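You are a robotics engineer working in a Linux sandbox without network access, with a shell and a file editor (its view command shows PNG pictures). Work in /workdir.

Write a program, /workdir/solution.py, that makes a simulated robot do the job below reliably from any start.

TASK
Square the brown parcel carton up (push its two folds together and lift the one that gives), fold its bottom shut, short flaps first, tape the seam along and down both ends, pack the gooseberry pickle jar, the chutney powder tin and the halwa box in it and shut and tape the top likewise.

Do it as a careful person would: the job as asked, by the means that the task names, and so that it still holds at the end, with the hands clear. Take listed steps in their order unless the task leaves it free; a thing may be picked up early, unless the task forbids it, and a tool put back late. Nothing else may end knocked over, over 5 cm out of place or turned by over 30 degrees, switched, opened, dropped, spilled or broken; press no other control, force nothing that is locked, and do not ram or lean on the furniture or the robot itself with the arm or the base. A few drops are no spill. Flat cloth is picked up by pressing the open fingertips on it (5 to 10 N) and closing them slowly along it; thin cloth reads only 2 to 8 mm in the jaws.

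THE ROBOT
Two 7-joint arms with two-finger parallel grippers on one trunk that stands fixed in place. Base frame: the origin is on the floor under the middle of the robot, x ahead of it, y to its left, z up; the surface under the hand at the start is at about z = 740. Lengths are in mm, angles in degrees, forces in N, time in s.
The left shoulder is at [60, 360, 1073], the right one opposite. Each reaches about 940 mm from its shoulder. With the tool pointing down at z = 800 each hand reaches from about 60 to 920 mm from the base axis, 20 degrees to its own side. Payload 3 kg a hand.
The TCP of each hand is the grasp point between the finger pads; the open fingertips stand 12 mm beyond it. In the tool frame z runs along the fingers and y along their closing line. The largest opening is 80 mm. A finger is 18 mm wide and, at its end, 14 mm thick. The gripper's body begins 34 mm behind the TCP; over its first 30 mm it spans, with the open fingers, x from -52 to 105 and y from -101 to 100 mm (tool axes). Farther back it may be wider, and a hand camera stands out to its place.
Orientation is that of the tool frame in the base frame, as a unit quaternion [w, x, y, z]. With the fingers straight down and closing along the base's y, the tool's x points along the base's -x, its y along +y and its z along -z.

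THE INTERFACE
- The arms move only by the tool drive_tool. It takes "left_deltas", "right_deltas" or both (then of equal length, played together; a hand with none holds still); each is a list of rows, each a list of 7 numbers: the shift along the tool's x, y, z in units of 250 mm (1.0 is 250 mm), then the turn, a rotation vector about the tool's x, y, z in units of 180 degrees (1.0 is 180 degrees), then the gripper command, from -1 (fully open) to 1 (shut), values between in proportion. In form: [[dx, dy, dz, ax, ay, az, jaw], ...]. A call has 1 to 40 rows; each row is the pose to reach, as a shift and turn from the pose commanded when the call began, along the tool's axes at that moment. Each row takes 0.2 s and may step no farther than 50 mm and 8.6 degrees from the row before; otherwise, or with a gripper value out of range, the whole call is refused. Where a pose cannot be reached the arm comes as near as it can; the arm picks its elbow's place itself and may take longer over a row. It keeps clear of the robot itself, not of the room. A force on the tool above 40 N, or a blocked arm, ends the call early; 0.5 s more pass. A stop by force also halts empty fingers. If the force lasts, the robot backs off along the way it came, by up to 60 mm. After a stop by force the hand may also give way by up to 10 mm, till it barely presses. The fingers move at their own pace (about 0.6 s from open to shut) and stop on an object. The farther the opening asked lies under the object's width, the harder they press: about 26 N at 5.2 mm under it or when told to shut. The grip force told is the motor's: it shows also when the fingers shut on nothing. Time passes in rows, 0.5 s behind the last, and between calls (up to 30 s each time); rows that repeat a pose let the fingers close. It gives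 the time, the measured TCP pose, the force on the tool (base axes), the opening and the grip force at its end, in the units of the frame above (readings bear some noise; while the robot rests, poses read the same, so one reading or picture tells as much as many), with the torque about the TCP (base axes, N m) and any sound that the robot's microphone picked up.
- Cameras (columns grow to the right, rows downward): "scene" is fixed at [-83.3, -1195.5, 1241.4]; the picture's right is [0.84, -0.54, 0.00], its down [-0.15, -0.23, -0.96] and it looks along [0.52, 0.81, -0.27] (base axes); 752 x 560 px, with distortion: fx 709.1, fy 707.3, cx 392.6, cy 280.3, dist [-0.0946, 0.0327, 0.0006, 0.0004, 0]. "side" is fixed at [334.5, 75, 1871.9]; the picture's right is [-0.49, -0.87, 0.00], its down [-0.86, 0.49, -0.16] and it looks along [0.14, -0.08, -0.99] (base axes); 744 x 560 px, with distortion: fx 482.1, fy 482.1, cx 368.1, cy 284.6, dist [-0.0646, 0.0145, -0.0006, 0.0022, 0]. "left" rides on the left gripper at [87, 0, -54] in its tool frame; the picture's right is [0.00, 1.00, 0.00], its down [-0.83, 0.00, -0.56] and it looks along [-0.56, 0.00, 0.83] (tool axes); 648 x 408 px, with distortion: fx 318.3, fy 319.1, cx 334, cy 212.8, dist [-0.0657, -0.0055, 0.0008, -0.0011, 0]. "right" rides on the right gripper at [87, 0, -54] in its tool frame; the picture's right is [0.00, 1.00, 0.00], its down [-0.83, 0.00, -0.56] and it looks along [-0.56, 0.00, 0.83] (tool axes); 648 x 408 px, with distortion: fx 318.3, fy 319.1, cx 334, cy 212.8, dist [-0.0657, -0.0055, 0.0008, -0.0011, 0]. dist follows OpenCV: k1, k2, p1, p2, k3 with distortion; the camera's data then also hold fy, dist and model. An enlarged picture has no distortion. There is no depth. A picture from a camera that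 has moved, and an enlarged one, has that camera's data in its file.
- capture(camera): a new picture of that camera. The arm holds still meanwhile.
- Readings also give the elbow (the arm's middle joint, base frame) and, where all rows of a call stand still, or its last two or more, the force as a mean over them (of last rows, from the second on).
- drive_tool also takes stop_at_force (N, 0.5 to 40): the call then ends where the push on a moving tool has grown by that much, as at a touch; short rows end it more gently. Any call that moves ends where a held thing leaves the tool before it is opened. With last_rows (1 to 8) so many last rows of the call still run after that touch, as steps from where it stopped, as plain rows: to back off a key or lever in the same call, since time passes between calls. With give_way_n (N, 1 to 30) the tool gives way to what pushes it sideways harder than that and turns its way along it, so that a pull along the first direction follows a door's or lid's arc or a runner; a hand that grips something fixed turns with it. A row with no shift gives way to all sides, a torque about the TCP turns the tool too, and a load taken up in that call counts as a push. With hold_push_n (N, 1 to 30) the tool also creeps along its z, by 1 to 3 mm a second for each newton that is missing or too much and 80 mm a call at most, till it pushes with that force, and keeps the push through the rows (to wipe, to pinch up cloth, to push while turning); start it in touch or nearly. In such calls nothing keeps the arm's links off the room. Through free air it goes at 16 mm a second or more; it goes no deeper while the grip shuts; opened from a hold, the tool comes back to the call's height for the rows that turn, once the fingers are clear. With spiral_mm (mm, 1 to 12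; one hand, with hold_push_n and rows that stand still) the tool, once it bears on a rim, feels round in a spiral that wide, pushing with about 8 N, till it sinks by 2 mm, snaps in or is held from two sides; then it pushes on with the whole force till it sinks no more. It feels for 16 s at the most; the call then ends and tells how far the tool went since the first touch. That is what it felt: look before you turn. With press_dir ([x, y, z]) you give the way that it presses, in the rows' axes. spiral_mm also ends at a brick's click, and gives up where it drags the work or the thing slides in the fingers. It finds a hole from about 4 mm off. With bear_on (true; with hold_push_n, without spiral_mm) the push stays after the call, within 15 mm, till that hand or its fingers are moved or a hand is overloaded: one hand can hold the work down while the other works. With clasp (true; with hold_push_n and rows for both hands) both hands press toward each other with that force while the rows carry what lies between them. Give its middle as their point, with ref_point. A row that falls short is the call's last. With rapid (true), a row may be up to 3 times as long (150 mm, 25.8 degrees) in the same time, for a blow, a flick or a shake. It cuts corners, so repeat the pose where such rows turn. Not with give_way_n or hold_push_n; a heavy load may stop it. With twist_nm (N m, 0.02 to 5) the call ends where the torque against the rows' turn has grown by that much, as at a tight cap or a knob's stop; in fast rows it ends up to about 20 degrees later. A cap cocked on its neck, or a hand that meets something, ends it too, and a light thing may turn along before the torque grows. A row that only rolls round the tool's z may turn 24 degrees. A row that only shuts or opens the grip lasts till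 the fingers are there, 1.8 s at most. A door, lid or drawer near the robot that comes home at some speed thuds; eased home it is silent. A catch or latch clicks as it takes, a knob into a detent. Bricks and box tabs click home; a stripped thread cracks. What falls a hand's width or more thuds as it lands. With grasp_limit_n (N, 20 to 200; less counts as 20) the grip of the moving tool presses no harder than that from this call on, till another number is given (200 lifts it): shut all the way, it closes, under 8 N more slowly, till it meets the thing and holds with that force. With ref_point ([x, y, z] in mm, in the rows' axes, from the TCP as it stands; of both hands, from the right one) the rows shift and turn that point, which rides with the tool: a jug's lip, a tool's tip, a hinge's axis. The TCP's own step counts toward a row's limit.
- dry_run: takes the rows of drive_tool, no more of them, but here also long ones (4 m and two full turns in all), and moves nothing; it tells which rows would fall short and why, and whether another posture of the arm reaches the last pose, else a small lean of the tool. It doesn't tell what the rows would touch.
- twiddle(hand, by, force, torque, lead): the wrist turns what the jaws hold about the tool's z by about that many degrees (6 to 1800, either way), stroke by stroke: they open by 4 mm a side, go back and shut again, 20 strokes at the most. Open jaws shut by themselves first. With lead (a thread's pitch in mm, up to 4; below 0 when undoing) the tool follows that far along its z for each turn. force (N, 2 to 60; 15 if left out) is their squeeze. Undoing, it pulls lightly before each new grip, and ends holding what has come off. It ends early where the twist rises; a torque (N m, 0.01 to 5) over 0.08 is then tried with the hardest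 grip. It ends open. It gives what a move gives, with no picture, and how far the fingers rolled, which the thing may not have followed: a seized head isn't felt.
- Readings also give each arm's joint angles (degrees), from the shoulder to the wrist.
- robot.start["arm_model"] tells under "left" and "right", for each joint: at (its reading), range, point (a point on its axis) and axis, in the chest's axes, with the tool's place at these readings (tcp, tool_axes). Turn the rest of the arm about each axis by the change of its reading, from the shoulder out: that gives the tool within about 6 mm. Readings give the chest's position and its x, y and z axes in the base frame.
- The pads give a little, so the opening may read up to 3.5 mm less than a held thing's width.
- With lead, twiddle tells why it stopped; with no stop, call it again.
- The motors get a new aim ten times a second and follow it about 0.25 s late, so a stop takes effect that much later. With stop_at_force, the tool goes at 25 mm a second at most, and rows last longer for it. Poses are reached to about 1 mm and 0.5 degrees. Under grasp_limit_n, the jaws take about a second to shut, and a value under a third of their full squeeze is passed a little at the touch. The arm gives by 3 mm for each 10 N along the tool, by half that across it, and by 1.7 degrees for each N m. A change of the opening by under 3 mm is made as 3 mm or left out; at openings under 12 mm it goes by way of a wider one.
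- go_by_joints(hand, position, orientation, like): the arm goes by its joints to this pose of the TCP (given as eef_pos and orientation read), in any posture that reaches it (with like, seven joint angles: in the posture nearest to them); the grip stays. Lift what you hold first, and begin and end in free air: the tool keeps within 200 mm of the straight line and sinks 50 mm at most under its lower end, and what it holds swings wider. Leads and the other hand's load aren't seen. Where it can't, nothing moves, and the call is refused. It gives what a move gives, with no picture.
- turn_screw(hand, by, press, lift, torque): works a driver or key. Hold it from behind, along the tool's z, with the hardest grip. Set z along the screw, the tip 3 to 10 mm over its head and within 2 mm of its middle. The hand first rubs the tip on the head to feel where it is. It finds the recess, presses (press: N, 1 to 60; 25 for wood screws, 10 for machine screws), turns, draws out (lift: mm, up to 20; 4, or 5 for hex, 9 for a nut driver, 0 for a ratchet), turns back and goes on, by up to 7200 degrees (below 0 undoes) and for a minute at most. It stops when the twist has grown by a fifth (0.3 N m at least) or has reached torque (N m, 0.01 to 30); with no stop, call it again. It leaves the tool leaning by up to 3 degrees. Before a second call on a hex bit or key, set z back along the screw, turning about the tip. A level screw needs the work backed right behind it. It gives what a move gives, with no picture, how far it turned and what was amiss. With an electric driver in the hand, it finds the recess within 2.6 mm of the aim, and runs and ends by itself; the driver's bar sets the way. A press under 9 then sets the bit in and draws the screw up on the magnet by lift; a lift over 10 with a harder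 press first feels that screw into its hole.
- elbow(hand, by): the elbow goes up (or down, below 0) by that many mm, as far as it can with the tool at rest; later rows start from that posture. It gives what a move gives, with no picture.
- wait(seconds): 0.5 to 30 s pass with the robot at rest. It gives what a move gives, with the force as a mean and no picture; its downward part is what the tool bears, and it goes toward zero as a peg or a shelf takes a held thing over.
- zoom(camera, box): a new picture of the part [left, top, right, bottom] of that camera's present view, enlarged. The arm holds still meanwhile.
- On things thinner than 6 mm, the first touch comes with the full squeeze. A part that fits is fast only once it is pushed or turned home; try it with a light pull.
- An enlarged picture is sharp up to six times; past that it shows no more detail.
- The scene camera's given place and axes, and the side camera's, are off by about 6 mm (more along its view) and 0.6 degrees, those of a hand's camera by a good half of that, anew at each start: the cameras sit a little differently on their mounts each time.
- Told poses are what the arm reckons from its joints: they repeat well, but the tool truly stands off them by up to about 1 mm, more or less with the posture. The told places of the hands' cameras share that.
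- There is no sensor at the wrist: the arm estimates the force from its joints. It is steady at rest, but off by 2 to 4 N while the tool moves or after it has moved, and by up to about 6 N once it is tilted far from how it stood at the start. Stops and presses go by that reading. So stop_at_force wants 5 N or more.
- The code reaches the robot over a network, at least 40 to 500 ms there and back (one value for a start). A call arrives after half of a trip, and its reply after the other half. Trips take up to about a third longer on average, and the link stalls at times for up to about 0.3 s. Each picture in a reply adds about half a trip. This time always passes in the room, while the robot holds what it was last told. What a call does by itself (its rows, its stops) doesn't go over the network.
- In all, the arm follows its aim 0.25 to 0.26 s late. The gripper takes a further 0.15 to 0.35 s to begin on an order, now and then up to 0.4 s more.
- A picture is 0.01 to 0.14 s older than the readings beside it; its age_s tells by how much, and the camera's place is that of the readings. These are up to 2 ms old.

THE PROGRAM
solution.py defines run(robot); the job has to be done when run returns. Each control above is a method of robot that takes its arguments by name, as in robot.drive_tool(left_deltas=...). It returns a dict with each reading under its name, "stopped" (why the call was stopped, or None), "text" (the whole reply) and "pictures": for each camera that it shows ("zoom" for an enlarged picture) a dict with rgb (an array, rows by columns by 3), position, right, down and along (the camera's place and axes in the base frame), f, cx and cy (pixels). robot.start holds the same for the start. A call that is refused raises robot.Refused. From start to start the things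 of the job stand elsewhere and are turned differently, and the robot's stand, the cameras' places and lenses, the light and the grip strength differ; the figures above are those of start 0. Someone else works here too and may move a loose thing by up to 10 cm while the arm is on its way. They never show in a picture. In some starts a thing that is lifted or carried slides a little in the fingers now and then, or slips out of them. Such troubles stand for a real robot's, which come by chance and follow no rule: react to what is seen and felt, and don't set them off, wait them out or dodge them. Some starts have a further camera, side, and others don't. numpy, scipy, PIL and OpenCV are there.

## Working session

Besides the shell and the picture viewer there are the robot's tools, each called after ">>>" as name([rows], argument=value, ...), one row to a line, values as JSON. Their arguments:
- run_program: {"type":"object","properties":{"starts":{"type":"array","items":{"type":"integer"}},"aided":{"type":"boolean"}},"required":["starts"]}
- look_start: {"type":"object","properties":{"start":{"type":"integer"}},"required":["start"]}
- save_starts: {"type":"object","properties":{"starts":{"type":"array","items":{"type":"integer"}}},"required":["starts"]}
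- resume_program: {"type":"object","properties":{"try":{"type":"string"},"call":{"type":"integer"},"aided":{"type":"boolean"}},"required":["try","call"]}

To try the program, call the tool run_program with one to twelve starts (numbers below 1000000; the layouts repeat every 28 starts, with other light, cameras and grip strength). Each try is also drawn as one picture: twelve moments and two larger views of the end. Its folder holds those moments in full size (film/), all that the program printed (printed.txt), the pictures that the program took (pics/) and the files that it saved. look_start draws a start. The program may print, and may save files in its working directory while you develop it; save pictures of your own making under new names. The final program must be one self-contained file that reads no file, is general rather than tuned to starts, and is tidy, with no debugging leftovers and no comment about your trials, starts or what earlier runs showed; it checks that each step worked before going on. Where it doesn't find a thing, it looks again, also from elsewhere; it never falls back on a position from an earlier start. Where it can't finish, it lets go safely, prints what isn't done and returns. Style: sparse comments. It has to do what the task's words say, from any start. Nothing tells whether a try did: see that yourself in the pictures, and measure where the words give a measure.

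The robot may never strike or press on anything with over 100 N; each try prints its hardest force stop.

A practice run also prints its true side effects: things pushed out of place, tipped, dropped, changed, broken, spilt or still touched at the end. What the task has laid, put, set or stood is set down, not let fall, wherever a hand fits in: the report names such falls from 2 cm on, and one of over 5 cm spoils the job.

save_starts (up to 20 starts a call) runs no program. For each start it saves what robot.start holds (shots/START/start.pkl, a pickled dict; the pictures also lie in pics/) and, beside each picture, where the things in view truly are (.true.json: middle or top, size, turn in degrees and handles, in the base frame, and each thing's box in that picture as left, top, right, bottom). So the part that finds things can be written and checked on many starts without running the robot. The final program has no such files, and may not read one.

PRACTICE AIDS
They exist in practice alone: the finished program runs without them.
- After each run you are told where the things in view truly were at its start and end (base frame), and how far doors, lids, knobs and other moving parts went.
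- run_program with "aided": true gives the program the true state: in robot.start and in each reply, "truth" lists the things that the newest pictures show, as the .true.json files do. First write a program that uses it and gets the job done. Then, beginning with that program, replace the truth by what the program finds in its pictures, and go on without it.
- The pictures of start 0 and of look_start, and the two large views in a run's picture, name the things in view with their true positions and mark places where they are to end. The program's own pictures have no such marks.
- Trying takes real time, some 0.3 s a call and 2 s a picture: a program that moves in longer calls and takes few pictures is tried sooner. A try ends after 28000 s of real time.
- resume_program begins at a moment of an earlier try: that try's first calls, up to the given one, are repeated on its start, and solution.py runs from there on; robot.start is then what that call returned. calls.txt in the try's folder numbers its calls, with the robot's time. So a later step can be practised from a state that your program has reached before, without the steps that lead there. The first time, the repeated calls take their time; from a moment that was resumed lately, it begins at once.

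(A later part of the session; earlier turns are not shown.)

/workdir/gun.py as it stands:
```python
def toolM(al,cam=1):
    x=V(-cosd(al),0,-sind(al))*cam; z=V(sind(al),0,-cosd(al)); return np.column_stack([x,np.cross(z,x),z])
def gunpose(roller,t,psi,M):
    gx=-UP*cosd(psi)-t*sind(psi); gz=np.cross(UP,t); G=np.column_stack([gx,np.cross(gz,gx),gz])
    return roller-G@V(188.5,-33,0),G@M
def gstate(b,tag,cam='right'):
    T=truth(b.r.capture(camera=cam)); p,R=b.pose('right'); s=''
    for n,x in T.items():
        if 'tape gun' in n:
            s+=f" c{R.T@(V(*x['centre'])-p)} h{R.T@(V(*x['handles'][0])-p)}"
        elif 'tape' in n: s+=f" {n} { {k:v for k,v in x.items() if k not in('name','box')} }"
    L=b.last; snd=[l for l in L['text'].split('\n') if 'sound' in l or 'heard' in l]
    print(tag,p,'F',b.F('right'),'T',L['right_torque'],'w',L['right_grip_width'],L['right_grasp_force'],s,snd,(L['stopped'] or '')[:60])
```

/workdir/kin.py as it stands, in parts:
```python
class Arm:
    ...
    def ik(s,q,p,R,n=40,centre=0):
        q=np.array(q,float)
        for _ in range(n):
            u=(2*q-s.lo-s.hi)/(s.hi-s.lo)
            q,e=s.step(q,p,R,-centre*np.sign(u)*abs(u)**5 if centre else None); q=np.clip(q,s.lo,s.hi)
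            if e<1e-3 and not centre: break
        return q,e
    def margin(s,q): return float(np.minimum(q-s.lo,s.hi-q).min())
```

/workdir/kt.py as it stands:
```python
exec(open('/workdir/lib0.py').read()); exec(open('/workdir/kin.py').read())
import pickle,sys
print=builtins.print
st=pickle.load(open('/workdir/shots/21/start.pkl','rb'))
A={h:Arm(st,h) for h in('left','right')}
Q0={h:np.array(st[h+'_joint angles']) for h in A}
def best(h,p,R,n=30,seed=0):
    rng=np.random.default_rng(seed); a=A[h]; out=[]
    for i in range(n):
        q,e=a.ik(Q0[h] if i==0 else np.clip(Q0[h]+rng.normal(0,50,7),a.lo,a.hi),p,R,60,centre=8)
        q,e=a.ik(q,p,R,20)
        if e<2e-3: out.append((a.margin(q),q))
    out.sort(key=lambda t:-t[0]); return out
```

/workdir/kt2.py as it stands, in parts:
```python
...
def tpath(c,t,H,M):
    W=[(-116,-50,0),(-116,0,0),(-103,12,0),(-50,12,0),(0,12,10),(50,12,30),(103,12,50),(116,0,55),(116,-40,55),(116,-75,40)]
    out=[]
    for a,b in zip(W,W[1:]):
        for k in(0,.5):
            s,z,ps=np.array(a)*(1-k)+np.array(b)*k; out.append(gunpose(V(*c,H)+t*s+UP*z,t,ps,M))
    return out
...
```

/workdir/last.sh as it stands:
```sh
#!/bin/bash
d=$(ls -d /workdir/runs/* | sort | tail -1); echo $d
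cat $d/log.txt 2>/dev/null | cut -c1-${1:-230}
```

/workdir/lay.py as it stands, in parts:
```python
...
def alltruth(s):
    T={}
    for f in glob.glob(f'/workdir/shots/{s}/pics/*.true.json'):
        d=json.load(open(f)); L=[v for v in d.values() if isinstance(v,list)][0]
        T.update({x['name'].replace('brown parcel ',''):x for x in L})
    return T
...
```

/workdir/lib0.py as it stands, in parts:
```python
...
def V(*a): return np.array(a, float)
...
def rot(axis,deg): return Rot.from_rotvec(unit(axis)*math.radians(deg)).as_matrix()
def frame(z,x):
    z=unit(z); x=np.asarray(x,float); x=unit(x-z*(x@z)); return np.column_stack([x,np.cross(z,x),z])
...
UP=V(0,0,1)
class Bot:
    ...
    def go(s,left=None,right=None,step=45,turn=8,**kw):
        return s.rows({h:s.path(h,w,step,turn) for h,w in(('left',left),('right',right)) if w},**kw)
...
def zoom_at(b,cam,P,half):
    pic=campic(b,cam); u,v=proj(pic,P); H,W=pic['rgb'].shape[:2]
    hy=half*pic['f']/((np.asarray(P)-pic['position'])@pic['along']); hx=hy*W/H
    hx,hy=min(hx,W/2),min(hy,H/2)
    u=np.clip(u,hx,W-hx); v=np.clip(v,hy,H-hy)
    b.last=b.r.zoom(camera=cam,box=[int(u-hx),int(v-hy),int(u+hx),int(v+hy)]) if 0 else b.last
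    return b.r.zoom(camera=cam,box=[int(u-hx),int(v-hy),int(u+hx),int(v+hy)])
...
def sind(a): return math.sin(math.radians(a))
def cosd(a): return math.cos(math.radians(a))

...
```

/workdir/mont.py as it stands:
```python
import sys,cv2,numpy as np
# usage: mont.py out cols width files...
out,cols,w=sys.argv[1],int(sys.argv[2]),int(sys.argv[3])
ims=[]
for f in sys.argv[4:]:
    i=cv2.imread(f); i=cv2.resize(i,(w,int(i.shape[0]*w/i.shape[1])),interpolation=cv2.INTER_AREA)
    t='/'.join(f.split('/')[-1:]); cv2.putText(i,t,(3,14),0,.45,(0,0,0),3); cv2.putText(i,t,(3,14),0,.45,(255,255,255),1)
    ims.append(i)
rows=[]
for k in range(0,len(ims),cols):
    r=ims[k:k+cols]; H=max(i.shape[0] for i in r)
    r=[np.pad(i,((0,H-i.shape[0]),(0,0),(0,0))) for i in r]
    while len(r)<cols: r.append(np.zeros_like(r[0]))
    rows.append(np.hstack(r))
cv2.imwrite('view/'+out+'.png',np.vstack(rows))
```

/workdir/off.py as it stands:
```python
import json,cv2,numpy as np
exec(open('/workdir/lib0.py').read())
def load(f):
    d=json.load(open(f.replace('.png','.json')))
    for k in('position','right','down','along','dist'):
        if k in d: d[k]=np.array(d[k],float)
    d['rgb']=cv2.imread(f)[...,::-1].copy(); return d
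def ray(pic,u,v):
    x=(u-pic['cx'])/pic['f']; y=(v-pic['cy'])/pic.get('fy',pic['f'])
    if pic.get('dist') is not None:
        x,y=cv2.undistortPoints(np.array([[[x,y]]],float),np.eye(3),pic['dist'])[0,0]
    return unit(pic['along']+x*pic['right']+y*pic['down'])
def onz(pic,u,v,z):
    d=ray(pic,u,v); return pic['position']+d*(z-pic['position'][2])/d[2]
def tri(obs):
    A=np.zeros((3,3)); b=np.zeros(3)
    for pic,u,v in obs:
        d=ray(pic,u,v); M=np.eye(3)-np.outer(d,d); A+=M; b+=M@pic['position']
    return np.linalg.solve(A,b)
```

```bash
cd /workdir; ./last.sh 260;  d=$(ls -d runs/* | tail -1); rm -f view/a.png; python3 mont.py a 2 640 $(ls $d/pics/*zoom.png | tail -4)
```

```text
/workdir/runs/018_start21
 t 19.0  | l [490.2  59.9 761.2] F[-0.8  0.5  0.9] w0.0 | r [ 540.4 -259.6 1060.7] F[ 0.6  0.1 -5.3] w22.0
 t 21.4 stopped None
    left [490.1, 59.9, 761.4] F [0.1, -1.7, -0.6] T [0.02, 0.02, -0.07] w 0.0 14.9 q [24.2, 31.0, 8.9, 129.9, -14.1, 19.9, -44.9]
    right [624.2, -150.1, 1038.6] F [-1.4, -1.1, -4.2] T [-0.24, -0.06, 0.07] w 22.0 20.2 q [5.6, 14.4, -1.9, 118.0, 78.2, 74.6, 49.6]
hang [ 624.2 -150.1 1038.6] F [-1.4 -1.1 -4.2] T [-0.24, -0.06, 0.07] w 22.0 20.2  c[-43.7  16.6  16.5] h[ 45.4  -1.  -13.7] [] 
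above [ 623.7 -149.7  973.6] F [-1.  -0.7 -3.7] T [0.16, -0.06, -0.03] w 22.0 19.7  c[-43.9  17.   15.9] h[ 44.4   0.6 -13.5] [] 
touch [ 624.3 -149.4  952.1] F [-2.1 -0.9 -2.2] T [0.03, -0.22, -0.01] w 22.0 19.4  c[-44.1  17.6  16.7] h[ 44.8  -0.2 -14. ] [] stopped in row 8 (right hand): the force on the tool changed
z 763.6
press [ 622.1 -150.2  951.9] F [-0.7  0.2 -0.6] T [0.2, -0.02, 0.12] w 22.0 19.8  c[-44.   16.9  16.4] h[ 44.9  -0.1 -14.2] [] 
580 [ 612.7 -150.4  952.1] F [-0.7 -0.8 -1.6] T [0.34, 0.02, -0.02] w 22.0 19.9  c[-44.3  17.4  15.8] h[ 44.8   0.2 -14. ] [] 
560 [ 591.9 -150.4  952.2] F [ 0.8 -0.5  1.2] T [0.52, 0.21, 0.04] w 22.0 20.2  c[-44.2  17.2  16.6] h[ 44.7  -0.  -13.8] [] 
520 [ 552.7 -150.7  952.3] F [0.  1.  2.8] T [0.2, -0.25, -0.17] w 22.0 20.3  c[-44.2  17.4  16.9] h[ 44.8   0.2 -13.5] [] 
470 [ 503.2 -150.4  952.3] F [1.7 0.4 3.1] T [0.22, 0.07, 0.17] w 22.0 19.8  c[-43.4  16.9  16.2] h[ 44.7  -0.3 -13.7] [] 
lift [ 492.  -149.5  991.4] F [-0.2 -0.1 -5.7] T [0.24, 0.04, 0.13] w 22.0 20.3  c[-43.7  17.   15.5] h[ 44.6  -0.  -13.7] [] 
tilt [ 572.5 -150.5  950. ] F [-1.8 -0.9 -3.8] T [0.13, -0.16, 0.07] w 22.0 20.1  c[-43.8  17.   16.4] h[ 45.2   0.  -13.8] [] 
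tilt [ 612.6 -149.9  894.2] F [-1.6  1.3 -2.5] T [0.11, -0.39, -0.01] w 22.0 20.8  c[-44.3  17.2  16. ] h[ 45.2  -0.6 -14.4] [] 
```

View /workdir/view/a.png

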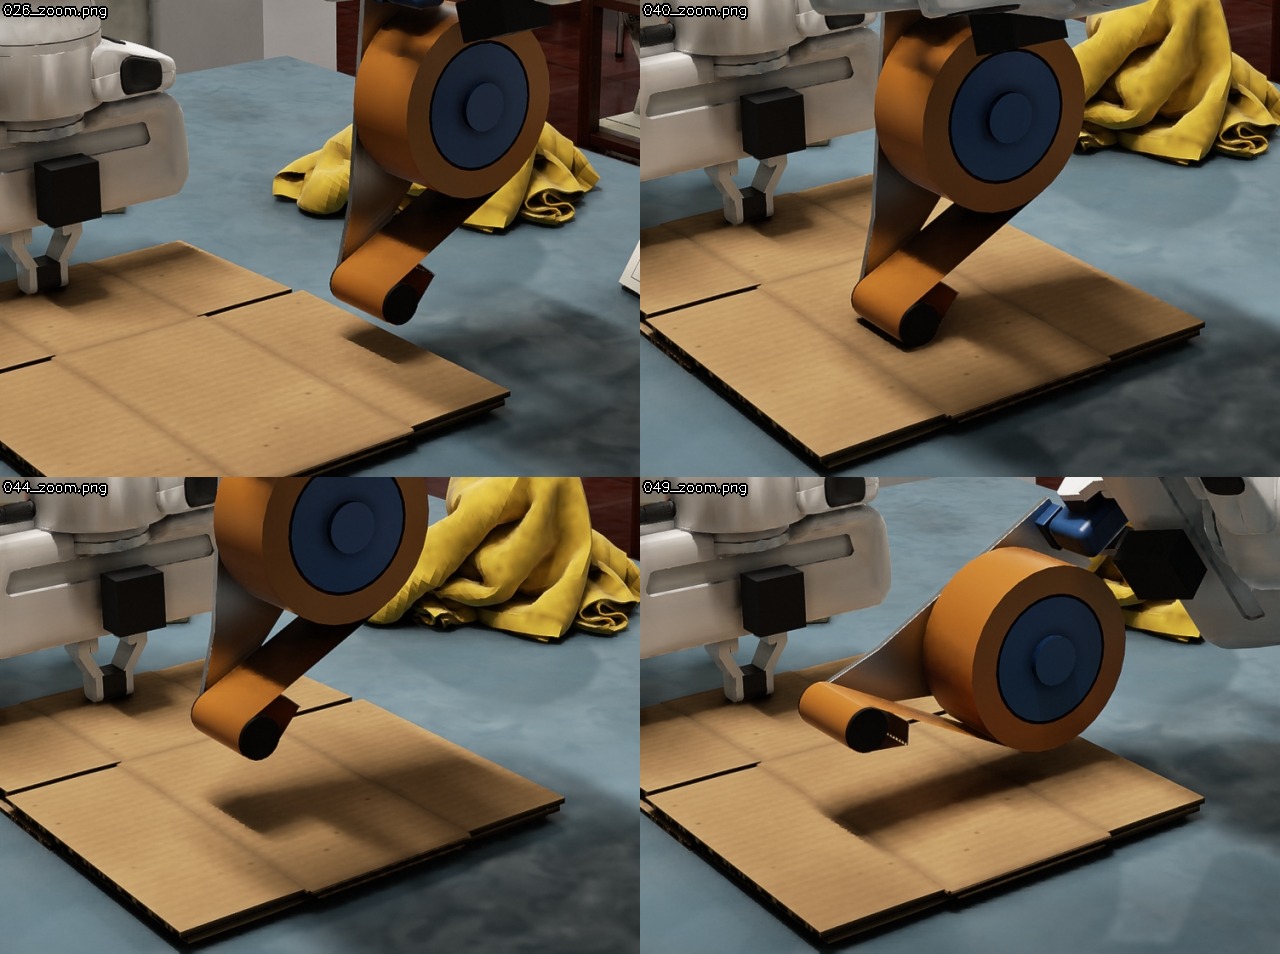

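```bash
cd /workdir; cat runs/018_start21/calls.txt | sed -n 12,18p; cat > exp2.py <<'E'
def run(robot):
    b=Bot(robot); M=toolM(17.2); t=V(-1,0,0)
    for y,x0,ps,dz in((-215,530,0,7),(-155,560,35,7),(-100,545,-41,6)):
        P=lambda x,z:gunpose(V(x,y,z),t,ps,M)
        b.go(right=[P(x0,810),P(x0,775)]); gstate(b,f'--- {ps}')
        b.go(right=[P(x0,764-dz)],step=3); b.last=robot.wait(seconds=.5); gstate(b,'press')
        zoom_at(b,'scene',V(x0,y,790),80)
        b.go(right=[P(x0-50,764-dz)],step=8); gstate(b,'drag')
        b.go(right=[P(x0-60,790)],step=8); gstate(b,'lift')
        zoom_at(b,'scene',V(x0-30,y,790),80)
E
cat lib0.py gun.py exp2.py > solution.py
```

```text
12 14.3 s zoom
13 17.8 s drive_tool
14 19.0 s drive_tool
15 21.4 s drive_tool
16 21.5 s capture
17 22.5 s drive_tool
18 23.6 s wait
```

>>> resume_program(try="018_start21", call=16, aided=true)

```text
start 21: the program ran to its end; ended at 50 s after 34 calls; force stops 0; side effects: parcel gun is still touched; picture: runs/019_start21/film.png
truly, at the start (base frame, mm): brown parcel carton middle [490.0, -10.0, 742.0], turned -90.0 degrees; gooseberry pickle jar middle [606.0, 249.0, 782.0], turned 59.0 degrees; brown parcel carton inside top [445.0, -10.0, 813.0], turned -90.0 degrees; chutney powder tin middle [529.0, 295.0, 783.0], turned 59.0 degrees; halwa box middle [452.0, 341.0, 778.0], turned 59.0 degrees; brown parcel carton back wall middle [490.0, -150.0, 751.0], turned to 178.0 degrees (shut 90.0, open 0.0); brown parcel carton left wall middle [490.0, 20.0, 748.0], turned to 2.0 degrees (shut 90.0, open 0.0); brown parcel carton back bottom flap middle [404.0, -150.0, 751.0], turned to 0.0 degrees (shut 90.0, open 0.0); brown parcel carton right wall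 middle [490.0, -180.0, 744.0], turned to 2.0 degrees (shut 90.0, open 0.0); brown parcel carton front bottom flap middle [404.0, -10.0, 742.0], turned to 0.0 degrees (shut 90.0, open 0.0); brown parcel carton back top flap middle [576.0, -150.0, 751.0], turned to 0.0 degrees (shut 90.0, open 0.0); brown parcel carton left bottom flap middle [408.0, 20.0, 748.0], turned to 0.0 degrees (shut 90.0, open 0.0); brown parcel carton front top flap middle [576.0, -10.0, 742.0], turned to 0.0 degrees (shut 90.0, open 0.0); brown parcel carton right bottom flap middle [408.0, -180.0, 744.0], turned to -0.0 degrees (shut 90.0, open 0.0); brown parcel carton left top flap middle [572.0, 20.0, 748.0], turned to 0.0 degrees (shut 90.0, open 0.0); food board middle [529.0, 295.0, 744.0], turned 59.0 degrees
truly, at the end (base frame, mm): brown parcel carton middle [490.0, -10.0, 742.0], turned -90.0 degrees; gooseberry pickle jar middle [606.0, 249.0, 782.0], turned 59.0 degrees; brown parcel carton inside top [446.0, -10.0, 814.0], turned -90.0 degrees; chutney powder tin middle [529.0, 295.0, 783.0], turned 59.0 degrees; halwa box middle [452.0, 341.0, 778.0], turned 59.0 degrees; brown parcel carton left wall middle [490.0, 20.0, 748.0], turned to 2.0 degrees (shut 90.0, open 0.0); blue tape gun middle [616.0, -97.0, 865.0], turned -180.0 degrees; brown parcel carton left bottom flap middle [408.0, 20.0, 748.0], turned to 0.0 degrees (shut 90.0, open 0.0); brown parcel carton left top flap middle [573.0, 20.0, 748.0], turned to 0.0 degrees (shut 90.0, open 0.0); brown parcel carton front bottom flap middle [404.0, -10.0, 742.0], turned to 0.0 degrees (shut 90.0, open 0.0); brown parcel carton front top flap middle [577.0, -10.0, 742.0], turned to 0.0 degrees (shut 90.0, open 0.0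); brown parcel carton back top flap middle [576.0, -150.0, 750.0], turned to 0.6 degrees (shut 90.0, open 0.0); brown parcel carton right top flap middle [572.0, -180.0, 744.0], turned to -0.1 degrees (shut 90.0, open 0.0); brown parcel carton back wall middle [490.0, -150.0, 751.0], turned to 178.0 degrees (shut 90.0, open 0.0); brown parcel carton back bottom flap middle [403.0, -150.0, 751.0], turned to 0.0 degrees (shut 90.0, open 0.0); brown parcel carton right wall middle [490.0, -180.0, 744.0], turned to 2.0 degrees (shut 90.0, open 0.0)
truly, parts that move: brown parcel carton back wall turns from 90 (shut) to 0 (open) degrees: 178 at the start, 178 to 178 on the way, 178 at the end; brown parcel carton left wall turns from 90 (shut) to 0 (open) degrees: 2 at the start, 2 to 2 on the way, 2 at the end; brown parcel carton back bottom flap turns from 90 (shut) to 0 (open) degrees: 0 at the start, 0 to 0 on the way, 0 at the end; brown parcel carton right wall turns from 90 (shut) to 0 (open) degrees: 2 at the start, 2 to 2 on the way, 2 at the end; brown parcel carton front bottom flap turns from 90 (shut) to 0 (open) degrees: 0 at the start, 0 to 0 on the way, 0 at the end; brown parcel carton back top flap turns from 90 (shut) to 0 (open) degrees: 0 at the start, 0 to 0.7 on the way, 0.6 at the end; brown parcel carton left bottom flap turns from 90 (shut) to 0 (open) degrees: 0 at the start, 0 to 0 on the way, 0 at the end; brown parcel carton front top flap turns from 90 (shut) to 0 (open) degrees: 0 at the start, 0 to 0 on the way, 0 at the end
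```

```bash
cd /workdir; ./last.sh 260;  d=$(ls -d runs/* | tail -1); rm -f view/a.png; python3 mont.py a 2 560 $(ls $d/pics/*zoom.png | tail -6)
```

```text
/workdir/runs/019_start21
--- 0 [ 563.  -214.6  963.5] F [-1.2  0.9 -5.3] T [0.17, 0.03, -0.08] w 22.0 19.7  c[-44.5  17.9  17.1] h[ 44.4   0.1 -13.7] [] 
press [ 563.9 -214.   949.7] F [-0.9 -0.1  7.5] T [0.01, 0.03, 0.07] w 22.0 19.9  c[-43.8  17.3  16.3] h[ 44.3  -0.1 -13.3] [] 
drag [ 514.2 -214.7  949.4] F [ 1.2 -0.5  8.4] T [0.19, 0.05, 0.03] w 22.0 19.7  c[-44.6  16.8  16.2] h[ 44.5  -0.2 -13.7] [] 
lift [ 503.5 -214.4  978.3] F [ 1.   0.2 -6.2] T [0.27, 0.16, 0.21] w 22.0 19.9  c[-44.7  17.5  15.8] h[ 44.6   0.5 -13.9] [] 
--- 35 [ 478.9 -153.6  948.3] F [-1.4 -0.6 -3.5] T [0.13, -0.1, 0.11] w 22.0 20.5  c[-44.   17.6  15.9] h[ 44.5   0.8 -13.7] [] 
press [ 478.7 -153.9  933.6] F [-1.7  0.9  7.4] T [-0.17, -0.69, 0.07] w 22.0 20.0  c[-43.7  18.2  16.1] h[ 44.6  -0.1 -13.3] [] 
drag [ 429.8 -154.1  933. ] F [ 1.  -2.2  3. ] T [-0.04, -0.71, 0.08] w 22.4 20.0  c[-43.4  18.6  15.2] h[ 44.9  -1.3 -13.3] [] 
lift [ 418.7 -154.3  963.7] F [-0.2  0.6 -4.9] T [0.15, 0.18, 0.02] w 22.0 19.8  c[-44.   18.   14.7] h[ 44.8  -0.  -13.1] [] 
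--- -41 [693.2 -98.6 896.5] F [-0.7  1.8 -5.2] T [0.26, -0.19, 0.19] w 22.0 19.7  c[-44.2  17.   14.8] h[ 45.9  -0.1 -13.2] [] 
press [693.2 -98.7 879.7] F [0.8 2.  2. ] T [-0.01, 0.39, 0.12] w 22.0 20.6  c[-44.5  16.6  14.2] h[ 45.    0.4 -12.9] [] 
drag [644.4 -98.6 884.2] F [2.1 0.2 6.6] T [0.31, 0.37, 0.28] w 22.0 19.6  c[-44.5  17.1  14.1] h[ 45.2   0.4 -13.1] [] 
lift [633.4 -98.3 910.8] F [-1.1  1.7 -5.7] T [0.29, -0.12, 0.0] w 22.0 19.5  c[-44.3  17.8  14.8] h[ 45.   -0.2 -12.4] [] 
```

View /workdir/view/a.png

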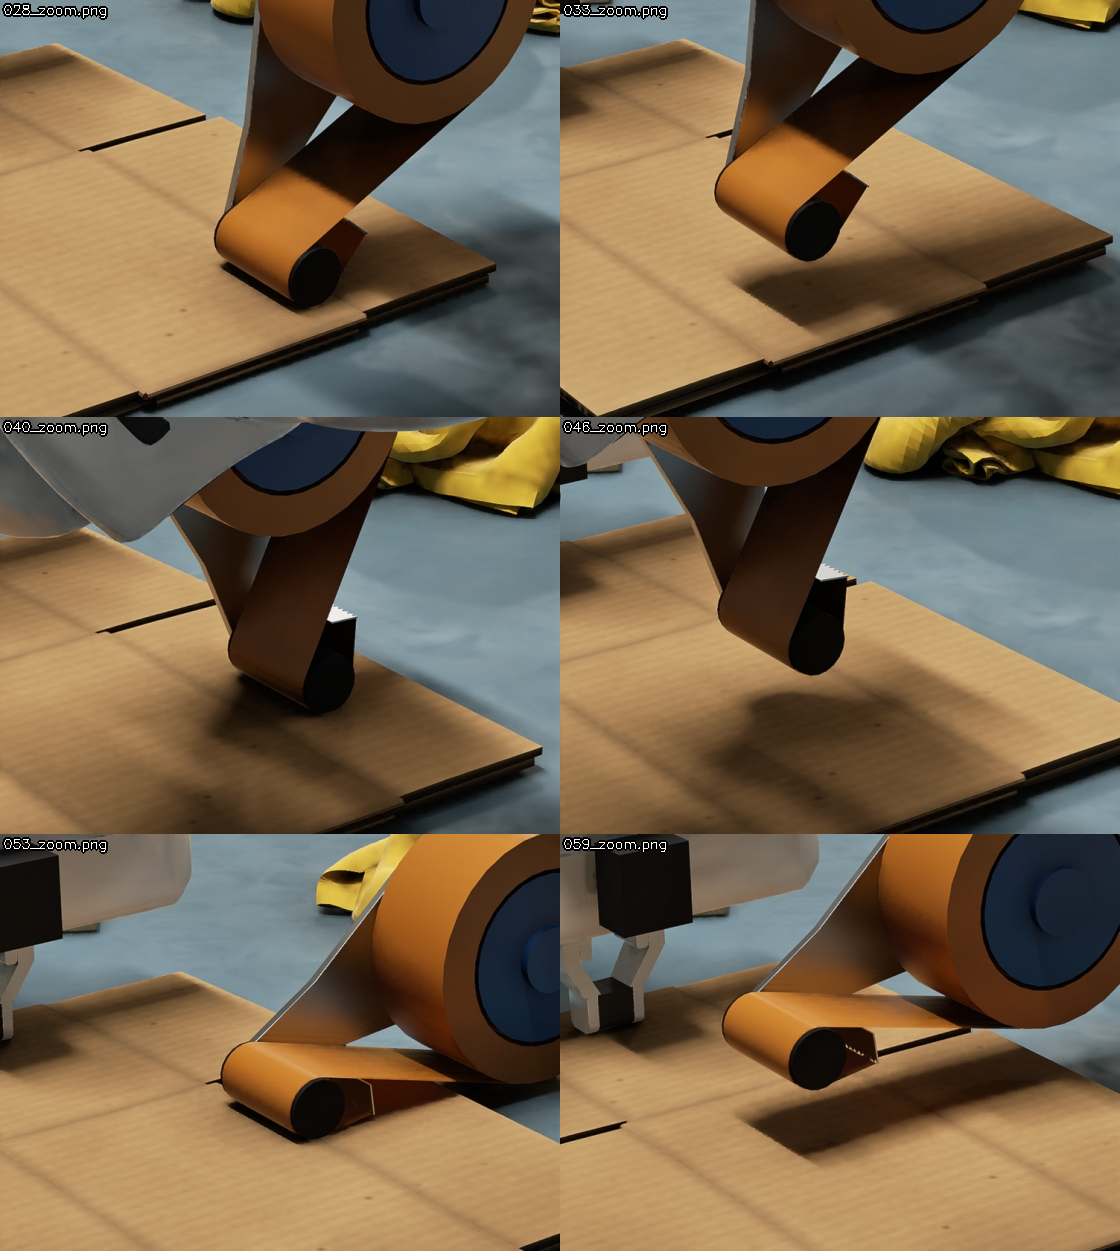

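```bash
cd /workdir; cat > exp2.py <<'E'
def run(robot):
    b=Bot(robot); M=toolM(17.2); t=V(-1,0,0)
    b.go(left=[(V(490,60,900),),(V(490,330,1000),)])
    for y,x0,ps,dz in((20,500,30,7),(20,520,-43,6)):
        P=lambda x,z:gunpose(V(x,y,z),t,ps,M)
        b.go(right=[P(x0,810),P(x0,775)]); gstate(b,f'--- {ps}')
        b.go(right=[P(x0,762-dz)],step=3); b.last=robot.wait(seconds=.5); gstate(b,'press')
        b.go(right=[P(x0-50,762-dz)],step=8); gstate(b,'drag')
        zoom_at(b,'scene',V(x0-30,y,790),80)
        b.go(right=[P(x0-60,790)],step=8); gstate(b,'lift')
        zoom_at(b,'scene',V(x0-30,y,790),80)
E
cat lib0.py gun.py exp2.py > solution.py
```

```text
(no output)
```

>>> resume_program(try="018_start21", call=16, aided=true)

```text
start 21: the program ran to its end; ended at 45 s after 24 calls; force stops 0; side effects: parcel gun is still touched; picture: runs/020_start21/film.png
truly, at the start (base frame, mm): brown parcel carton middle [490.0, -10.0, 742.0], turned -90.0 degrees; gooseberry pickle jar middle [606.0, 249.0, 782.0], turned 59.0 degrees; brown parcel carton inside top [445.0, -10.0, 813.0], turned -90.0 degrees; chutney powder tin middle [529.0, 295.0, 783.0], turned 59.0 degrees; halwa box middle [452.0, 341.0, 778.0], turned 59.0 degrees; brown parcel carton back wall middle [490.0, -150.0, 751.0], turned to 178.0 degrees (shut 90.0, open 0.0); brown parcel carton left wall middle [490.0, 20.0, 748.0], turned to 2.0 degrees (shut 90.0, open 0.0); brown parcel carton back bottom flap middle [404.0, -150.0, 751.0], turned to 0.0 degrees (shut 90.0, open 0.0); brown parcel carton right wall middle [490.0, -180.0, 744.0], turned to 2.0 degrees (shut 90.0, open 0.0); brown parcel carton front bottom flap middle [404.0,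 -10.0, 742.0], turned to 0.0 degrees (shut 90.0, open 0.0); brown parcel carton back top flap middle [576.0, -150.0, 751.0], turned to 0.0 degrees (shut 90.0, open 0.0); brown parcel carton left bottom flap middle [408.0, 20.0, 748.0], turned to 0.0 degrees (shut 90.0, open 0.0); brown parcel carton front top flap middle [576.0, -10.0, 742.0], turned to 0.0 degrees (shut 90.0, open 0.0); brown parcel carton right bottom flap middle [408.0, -180.0, 744.0], turned to -0.0 degrees (shut 90.0, open 0.0); brown parcel carton left top flap middle [572.0, 20.0, 748.0], turned to 0.0 degrees (shut 90.0, open 0.0); food board middle [529.0, 295.0, 744.0], turned 59.0 degrees
truly, at the end (base frame, mm): brown parcel carton middle [490.0, -10.0, 742.0], turned -90.0 degrees; gooseberry pickle jar middle [606.0, 249.0, 782.0], turned 59.0 degrees; brown parcel carton inside top [445.0, -10.0, 813.0], turned -90.0 degrees; chutney powder tin middle [529.0, 295.0, 783.0], turned 59.0 degrees; halwa box middle [452.0, 341.0, 778.0], turned 59.0 degrees; blue tape gun middle [594.0, 20.0, 861.0], turned -176.0 degrees; brown parcel carton left top flap middle [572.0, 20.0, 748.0], turned to 0.4 degrees (shut 90.0, open 0.0); brown parcel carton front top flap middle [576.0, -10.0, 742.0], turned to -0.0 degrees (shut 90.0, open 0.0); brown parcel carton left wall middle [490.0, 20.0, 748.0], turned to 2.0 degrees (shut 90.0, open 0.0); brown parcel carton back top flap middle [576.0, -150.0, 751.0], turned to 0.0 degrees (shut 90.0, open 0.0); yellow school t-shirt middle [829.0, 70.0, 775.0], its own corners (two of the hem, then the upper outer ends) [[748.0, 75.0, 742.0], [824.0, 93.0, 741.0], [845.0, -28.0, 741.0], [768.0, 143.0, 743.0]], the middle of its top edge [921.0,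 17.0, 742.0], 17% lying open; brown parcel carton left bottom flap middle [407.0, 20.0, 748.0], turned to 0.0 degrees (shut 90.0, open 0.0); food board middle [529.0, 295.0, 744.0], turned 59.0 degrees; brown parcel carton right top flap middle [572.0, -180.0, 744.0], turned to -0.0 degrees (shut 90.0, open 0.0); brown parcel carton back wall middle [490.0, -150.0, 751.0], turned to 178.0 degrees (shut 90.0, open 0.0); brown parcel carton front bottom flap middle [403.0, -10.0, 742.0], turned to 0.0 degrees (shut 90.0, open 0.0)
truly, parts that move: brown parcel carton back wall turns from 90 (shut) to 0 (open) degrees: 178 at the start, 178 to 178 on the way, 178 at the end; brown parcel carton left wall turns from 90 (shut) to 0 (open) degrees: 2 at the start, 2 to 2 on the way, 2 at the end; brown parcel carton back bottom flap turns from 90 (shut) to 0 (open) degrees: 0 at the start, 0 to 0 on the way, 0 at the end; brown parcel carton right wall turns from 90 (shut) to 0 (open) degrees: 2 at the start, 2 to 2 on the way, 2 at the end; brown parcel carton front bottom flap turns from 90 (shut) to 0 (open) degrees: 0 at the start, 0 to 0 on the way, 0 at the end; brown parcel carton back top flap turns from 90 (shut) to 0 (open) degrees: 0 at the start, 0 to 0 on the way, 0 at the end; brown parcel carton left bottom flap turns from 90 (shut) to 0 (open) degrees: 0 at the start, 0 to 0 on the way, 0 at the end; brown parcel carton front top flap turns from 90 (shut) to 0 (open) degrees: 0 at the start, 0 to 0 on the way, -0 at the end
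```

```bash
cd /workdir; ./last.sh 260;  d=$(ls -d runs/* | tail -1); rm -f view/a.png; python3 mont.py a 2 480 $(ls $d/pics/*zoom.png | tail -4)
```

```text
/workdir/runs/020_start21
--- 30 [434.2  21.2 957.1] F [-1.5 -0.8 -4.1] T [0.02, -0.08, 0.11] w 22.0 19.8  c[-44.3  17.7  16.4] h[ 43.7   0.6 -13.3] [] 
press [434.8  21.9 940.5] F [-2.5  0.3  6.3] T [-0.08, -0.76, -0.28] w 22.0 20.0  c[-44.3  17.5  16.5] h[ 44.8   0.4 -14.2] [] 
drag [385.   21.5 939.9] F [1.5 1.3 3.2] T [0.01, -0.61, 0.15] w 22.0 19.8  c[-43.9  17.4  15.9] h[ 44.6   0.1 -13.9] [] 
lift [374.6  21.1 971.8] F [-1.9  0.9 -4.5] T [0.04, -0.06, -0.07] w 22.0 20.3  c[-43.9  17.3  16.3] h[ 44.1   0.5 -13.4] [] 
--- -43 [672.9  21.1 892.2] F [-1.3  0.2 -3.9] T [0.15, -0.42, 0.13] w 22.0 20.5  c[-44.   17.4  16.3] h[ 44.6  -0.6 -13.6] [] 
press [674.   21.8 878.1] F [ 0.7 -0.2  7.5] T [-0.05, 0.12, 0.03] w 22.0 20.0  c[-44.6  17.1  15.9] h[ 44.6   0.  -13.4] [] 
drag [625.1  22.5 881.6] F [ 3.9  1.3 11.6] T [0.27, -0.1, 0.17] w 22.0 19.9  c[-44.9  17.1  11.7] h[ 46.   -0.1 -10.1] [] 
lift [612.9  21.  907.2] F [ 0.8  1.1 -5.8] T [0.31, -0.39, 0.21] w 22.0 20.1  c[-44.2  17.1  12.3] h[46.5 -0.3 -9.9] [] 
```

View /workdir/view/a.png

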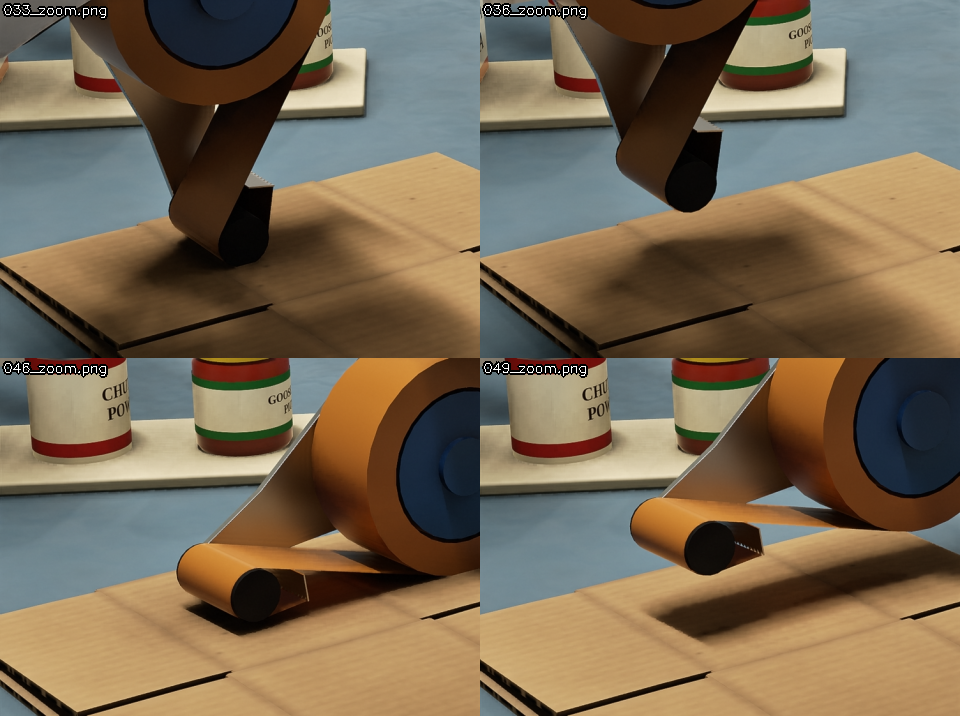

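```bash
cd /workdir; cat > kt3.py <<'E'
exec(open('/workdir/kt.py').read())
def track(h,q,path,cen=4):
    a=A[h]; m=99; Q=[]
    for p,R in path:
        if cen: q,e=a.ik(q,p,R,3,centre=cen)
        q,e=a.ik(q,p,R,15); m=min(m,a.margin(q) if e<3e-3 else -e*100); Q.append(q)
    return m,Q
def evalpath(h,P,n=6,natural=False):
    k=len(P)//2; res=[]
    cands=best(h,*P[k],n=n)
    for m,q in cands:
        m1,Q1=track(h,q,P[k:]); m2,Q2=track(h,q,P[:k][::-1]); res.append((min(m1,m2),Q2[-1],Q1[-1]))
    res.sort(key=lambda r:-r[0]); return res
def fmt(res): return f"{res[0][0]:4.0f} {res[0][1].round().astype(int)} {res[0][2].round().astype(int)}" if res else 'none'
if __name__=='__main__':
  for h,sg in(('left',1),('right',-1)):
    for cam in(1,-1):
      for c in((420,-50),(420,-220),(700,-50),(700,-250)):
        p=45; R0=frame(V(0,-sg*cosd(p),-sind(p)),UP*cam)
        P=[(V(c[0],c[1]+sg*112,850),rot(V(0,1,0),r)@R0) for r in np.linspace(-45,45,13)]
        print(h,cam,c,fmt(evalpath(h,P,10)))
E
time python3 kt3.py
```

```text
left 1 (420, -50)    9 [ 61  11 -24 152 155  45 -42] [ 45  25 -24 131  71  77  79]
left 1 (420, -220)    0 [-51 -66 112 132 164  44  19] [-93 -51 124 115 102  95  91]
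left 1 (700, -50)   19 [-104  -64  118  111  141   65   10] [-142  -77  124   59  101  115  100]
left 1 (700, -250)  -16 [ 48  54 -12  78 127  21  -2] [ 25  76   3  37  55  85 115]
left -1 (420, -50)    4 [ -55  -52  108  157  160   63 -179] [ -99  -47  117  130   88  102 -105]
left -1 (420, -220)    0 [ -49  -70  111  133  164   45 -156] [-91 -53 121 115 103  97 -89]
left -1 (700, -50)   23 [  54   44  -37  108  129   49 -186] [ 28  68 -31  59  78 103 -80]
left -1 (700, -250)  -10 [-100  -75  120   84  144   43 -154] [-135  -92  105   37  135  107  -58]
right 1 (420, -50)   14 [-14   6  32 160 139  47 -47] [-15  22  24 137  48  66  82]
right 1 (420, -220)   11 [-19   4   4 163 102  56 -40] [-14  21   1 134  35  80  72]
right 1 (700, -50)   24 [ 26  35 -15 113 117  46 -16] [ 16  62 -21  64  63 103  95]
right 1 (700, -250)   31 [  8  35 -20 114 100  61 -15] [  0  68 -25  53  57 116  87]
right -1 (420, -50)    8 [  92  -88 -121  152 -156   18  -12] [ 107  -76 -109  139  -27   54  -43]
right -1 (420, -220)   10 [  70  -69 -129  164  -72   -1 -105] [  92  -62 -111  135  -16   70  -64]
right -1 (700, -50)   16 [ 134  -71 -127  115  -57  -11  -79] [ 148  -82 -114   68  -13   84  -54]
right -1 (700, -250)   16 [ 103  -83 -113  119  -38   13 -118] [ 139  -80 -121   56  -12  102  -66]
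real	0m3.000s
user	0m2.866s
sys	0m0.125s
```

```bash
cd /workdir; cat > kt4.py <<'E'
exec(open('/workdir/kt3.py').read().split("if __name__")[0]); exec(open('/workdir/kt2.py').read().split("def track")[0].split('\n',1)[1])
M=toolM(17.2,1)
for yaw in(90,70,55,40,20):
    t=V(cosd(yaw),sind(yaw),0)
    for c in((420,-80),(420,-250),(560,-150),(700,-80),(700,-280)):
        print(yaw,c,' | '.join(fmt(evalpath('right',tpath(c,t,H,M),6)) for H in(845,911)))
E
time python3 kt4.py
```

```text
90 (420, -80)   -1 [  40  -29  -15  174 -140   47  -28] [ 63  31  10 113 -90  82 -87] |    0 [  43  -45  -21  174 -131   41  -49] [ 64  23   9 114 -88  81 -93]
90 (420, -250)  -14 [  36  -82 -101  174 -164   31 -102] [ 49  12  16 143 -98  77 -75] |   -2 [  30  -67  -67  173 -158   22  -79] [ 55   1   9 145 -94  73 -84]
90 (560, -150)   -3 [  44   -8  -36  152 -164   40  -13] [  59   30   -4  112 -100   66  -86] |    7 [  52  -22  -46  151 -157   32  -32] [ 60  23  -6 114 -97  65 -92]
90 (700, -80)    8 [ -13   16   26  124 -156   35  -24] [  33   54   23   76 -113   70 -104] |   14 [ -29   11   42  123 -150   28  -31] [  25   51   34   79 -116   74 -110]
90 (700, -280)    3 [ 69  50 -77 129 161  45  61] [ 85  83 -64  83 135 -22  82] |    1 [-105  -46   95  128  152   40   66] [-95 -73 117  87 129 -23  78]
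70 (420, -80)   -9 [ 55 -29  -5 174 -97  67 -35] [ 65  42   1  93 -76  88 -93] |   -8 [ 58 -45  -7 174 -92  69 -52] [ 66  35   0  95 -76  89 -98]
70 (420, -250)  -49 [ -23  -58   43  174 -151   17   13] [ 39  23  19 126 -88  86 -81] | -123 [ -29  -99  -28  174  -48   28 -156] [ 40  14  18 128 -85  85 -88]
70 (560, -150)   14 [  22  -13   -3  160 -128   50  -27] [ 44  44  10  90 -91  82 -96] |   14 [  21  -24   -4  160 -121   43  -40] [  42   38   12   92  -90   83 -101]
70 (700, -80)  -14 [  55   12  -35  132 -121   42  -29] [  71   92  -78   45    1   58 -134] |  -13 [  55    3  -35  132 -116   42  -41] [  69   87  -78   41   -1   61 -139]
70 (700, -280)   10 [  12    7  -15  135 -154   37  -15] [ 36  46  -3  85 -95  63 -98] |   16 [  53   -2  -58  134 -148   30  -25] [  58   45  -34   87  -77   50 -104]
55 (420, -80)    6 [ 67 -20  -2 168 -73  81 -32] [ 64  51  -5  78 -66  95 -98] |    7 [ 69 -33  -2 167 -71  87 -44] [  65   45   -5   79  -67   97 -103]
55 (420, -250) -107 [  18  -99   -8  174  -78   60 -100] [ 31  31  22 114 -83  95 -84] |  -82 [ 27 -99  -6 174 -77  66 -98] [ 64  22 -14 116 -72  84 -92]
55 (560, -150)   13 [ 13 -13  19 160 -99  59 -32] [  36   57   18   69  -91   96 -103] |   13 [ 13 -25  17 161 -93  55 -45] [  35   51   21   71  -91   97 -107]
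55 (700, -80)  -40 [ 64  13 -36 132 -96  55 -37] [  58   94  -77   24    1   80 -133] |  -39 [ 64   3 -35 133 -95  58 -47] [  57   90  -77   23    0   81 -138]
55 (700, -280)   29 [  17    3  -13  142 -126   47  -29] [  33   62   -3   59  -83   74 -110] |   32 [   2   -5    1  142 -121   42  -39] [  27   56    9   62  -91   79 -113]
40 (420, -80)   18 [ 74  -9  -3 156 -55  91 -27] [  61   61   -9   60  -58  104 -103] |   19 [ 74 -19  -2 155 -55  98 -36] [  62   55  -10   62  -59  106 -107]
40 (420, -250)  -34 [ 78 -53 -30 174 -81 106 -36] [ 58  37 -16 103 -62  87 -90] |  -27 [ 76 -66 -20 174 -76 112 -50] [ 61  30 -19 104 -63  89 -95]
40 (560, -150)   -8 [ 33  -6   9 154 -78  76 -33] [  53   94  -75   17   -1   98 -129] |   -7 [ 33 -17  10 154 -74  77 -44] [  50   90  -73   11   -4  102 -133]
40 (700, -80)  -59 [ 39  15  -2 127 -81  75 -40] [  56   91  -74   28    1   89 -132] |  -54 [ 72   9 -35 127 -76  72 -48] [  56   88  -76   27    0   87 -136]
40 (700, -280)  -21 [  65    5  -52  143 -101   57  -34] [  41   94  -77   22    0   81 -132] |  -20 [  64   -9  -50  143 -101   65  -46] [  41   89  -77   20   -1   83 -136]
20 (420, -80)  -12 [ 80   4  -9 139 -37 102 -23] [  66   89  -69   33    0  115 -122] |  -11 [ 35  -4  37 138 -37 108 -29] [  63   87  -73   25   -1  119 -127]
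20 (420, -250)    7 [ 72 -21 -14 167 -50  98 -23] [ 54  46 -22  89 -49  94 -95] |    9 [ 72 -33 -11 165 -50 109 -31] [  56   40  -25   90  -51   97 -100]
20 (560, -150)  -28 [ 76   6 -26 139 -55  90 -32] [  61   89  -72   44    1   99 -126] |  -28 [ 25  -3  25 138 -55  97 -38] [  52   75  -41   38  -29  105 -122]
20 (700, -80) none | none
20 (700, -280)  -47 [ 74  14 -51 135 -69  70 -40] [  34   93  -72   17    0   99 -131] |  -46 [ 78   3 -54 134 -73  79 -45] [  32   90  -75   14    0  101 -135]
real	0m5.639s
user	0m5.610s
sys	0m0.099s
```

```bash
cd /workdir; cat > kt4.py <<'E'
exec(open('/workdir/kt3.py').read().split("if __name__")[0]); exec(open('/workdir/kt2.py').read().split("def track")[0].split('\n',1)[1])
def tpath(c,t,H,M):
    W=[(-116,-50,3),(-116,0,3),(-103,12,3),(-50,12,3),(0,12,10),(50,12,30),(103,12,46),(116,0,48),(116,-40,48),(116,-70,40)]
    out=[]
    for a,b in zip(W,W[1:]):
        for k in(0,.5):
            s,z,ps=np.array(a)*(1-k)+np.array(b)*k; out.append(gunpose(V(*c,H)+t*s+UP*z,t,ps,M))
    return out
yaws=list(range(0,360,15))
for cam,al in((1,17.2),(-1,30)):
  M=toolM(al,cam); print('cam',cam,'       ',' '.join(f'{y:3d}' for y in yaws))
  for c in((420,-80),(420,-170),(420,-280),(490,-80),(490,-250),(560,-80),(560,-250),(630,-170),(700,-80),(700,-280)):
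    r=[evalpath('right',tpath(c,V(cosd(y),sind(y),0),845,M),4) for y in yaws]
    print(f'{str(c):14s}',' '.join(f'{x[0][0]:3.0f}' if x and x[0][0]>0 else '  .' for x in r),flush=True)
E
time python3 kt4.py; python3 - <<'E'
exec(open('/workdir/lay.py').read().split("if __name__")[0]); print=builtins.print
print([(s,int(alltruth(s)['carton']['centre'][0]),int(alltruth(s)['carton']['centre'][1]),int(alltruth(s)['carton']['yaw'])) for s in range(28) if 'carton' in alltruth(s)])
E
```

```text
cam 1           0  15  30  45  60  75  90 105 120 135 150 165 180 195 210 225 240 255 270 285 300 315 330 345
(420, -80)       .   .  28  15   4   .   .   .   2   .   .   .   .   .   .  11  28  46  54  46  38  29   .   .
(420, -170)     38  25  12   0   .   .   .   .   3   .   .   .   .   .   1  17  34  50  52  47  43  40  38  36
(420, -280)     20   7   .   .   .   .   .   .   .   .   .   .   .   .  14  30  45  54  51  49  49  49  43  31
(490, -80)       .   .   .  21  12   9   .   .   6   .   .   .   .   .   6  23  42  44  39  36   .   .   .   .
(490, -250)     31  19   7   .   .   2   .   5   .   .   .   .   .   2  19  38  54  50  43  38  31   .   .   .
(560, -80)       .   .   .   .  21  20   .   .   5   .   .   4   4   5  18  36   .   .   .   .   .   .   .   .
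(560, -250)      .   .  17  10  10   9   .   3   .   .   .   .   .  14  30  48  42  38  30   .   .   .   .   .
(630, -170)      .   .   .   .  25  24   .   5   .   .   .  11   8  18  32   .   .   .   .   .   .   .   .   .
(700, -80)       .   .   .   .   .  24  12   .   3   .   .  22  23   .   .   .   .   .   .   .   .   .   .   .
(700, -280)      .   .   .   .  32   4   2   .   .   .  16  16  22   .   .   .   .   .   .   .   .   .   .   .
cam -1           0  15  30  45  60  75  90 105 120 135 150 165 180 195 210 225 240 255 270 285 300 315 330 345
(420, -80)       .   .   .   9   .   .   .   .   .  13  10   .   .   .   .   .  13   5   .   .   .   .   .   .
(420, -170)     17  19   6   .   .   .   .   1   6   1   .   .   .   .   .   8  24  18  13   9   .   6  12  15
(420, -280)     14   1   .   .   .   .   3   .   .   .   .   .   .   .   7  23  34  22  19  16   7  12  15  18
(490, -80)       .   .   .   .   5   2   .   .   .  11  10   .   .   .   .  13   4   .   .   .   .   .   .   .
(490, -250)      .  13   1   .   .   .   .  13   7   .   .   .   .   .   9  27  26  20  16  14   4   .   .   .
(560, -80)       .   .   .   .   .  13   .   .   .   4   7   .   .   .   9   2   .   .   .   .   .   .   .   .
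(560, -250)      .   .   .   3   2   .   .  17  16   5   .   .   .   0  18  21  13   7   4   .   .   .   .   .
(630, -170)      .   .   .   .  16   2   .   .  29   .   .   .   .  10   6   .   .   .   .   .   .   .   .   .
(700, -80)       .   .   .   .   .   .   2   0  33  15   0   .   3   .   .   .   .   .   .   .   .   .   .   .
(700, -280)      .   .   .   .  10   .   .  32  14   .   .   .   8   .   .   .   .   .   .   .   .   .   .   .
[(0, 439, -9, -83), (2, 589, -202, -67), (3, 571, -185, -31), (4, 631, -101, -73), (5, 623, -68, -93), (6, 477, -138, -96), (7, 638, -57, -89), (8, 590, -10, -90), (9, 548, -78, -80), (10, 585, -77, -38), (11, 547, -85, -79), (12, 528, -242, -122), (13, 657, -117, -63), (14, 540, -210, -90), (15, 590, -60, -90), (16, 525, -205, -80), (17, 557, -128, -88), (18, 540, -110, -90), (19, 697, -32, -101), (20, 648, -151, -61), (21, 490, -10, -90), (22, 504, -125, -77), (23, 540, -160, -90), (24, 688, -136, -103), (25, 638, -186, -87), (26, 690, -160, -90), (27, 491, 3, -88)]
real	0m37.002s
user	0m36.694s
sys	0m0.062s
```

```bash
cd /workdir; cat > kt5.py <<'E'
exec(open('/workdir/kt3.py').read().split("if __name__")[0])
def ap(a,p): 
    h=V(cosd(a),sind(a),0); return frame(h*cosd(p)-UP*sind(p),h*sind(p)+UP*cosd(p))
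yaws=list(range(225,331,15)); print('              ',' '.join(f'{y:7d}' for y in yaws))
for c in((440,-10),(480,-140),(528,-242),(590,-10),(590,-200),(697,-32),(690,-160)):
    out=[]
    for y in yaws:
        ex=V(cosd(y),sind(y),0); c3=V(*c,753)
        PL=[(c3+ex*s,ap(y,p)) for s,p in zip(np.linspace(-110,35,7),np.linspace(82,40,7))]
        PR=[(c3+ex*s+UP*z,ap(y-180,90)) for s,z in zip(np.linspace(250,180,5),np.linspace(8,140,5))]
        r=[evalpath('left',PL,6),evalpath('right',PR,4)]
        out.append('/'.join(f'{x[0][0]:3.0f}' if x and x[0][0]>0 else '  .' for x in r))
    print(f'{str(c):14s}',' '.join(out),flush=True)
E
time python3 kt5.py; grep -n "q \[" runs/00[5-8]*/log.txt | head -6 | cut -c1-220
```

```text
                   225     240     255     270     285     300     315     330
(440, -10)      52/  .  46/ 11  41/ 17  36/  4  28/ 34  11/ 42   1/ 48   ./ 56
(480, -140)     46/  4  49/ 10  40/  5  31/ 26  22/ 31   4/ 39   ./ 48   5/ 55
(528, -242)     26/ 10  32/  7  29/ 21  24/ 31   8/ 40  24/ 49   8/ 55  22/ 50
(590, -10)      44/  2  47/ 19  50/ 21  42/ 30  31/ 41  23/ 50   5/ 43   ./ 30
(590, -200)     19/ 17  28/ 11  32/ 26  22/ 42  13/ 53   ./ 54  28/ 46  20/ 39
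(697, -32)       ./  6  28/ 17  34/ 26  35/ 35  23/ 43  16/ 33   ./  .   ./  .
(690, -160)      ./ 15   ./ 23  15/ 32  21/ 43  15/ 47   ./ 37   ./  .  21/  .
real	0m6.021s
user	0m6.091s
sys	0m0.040s
```

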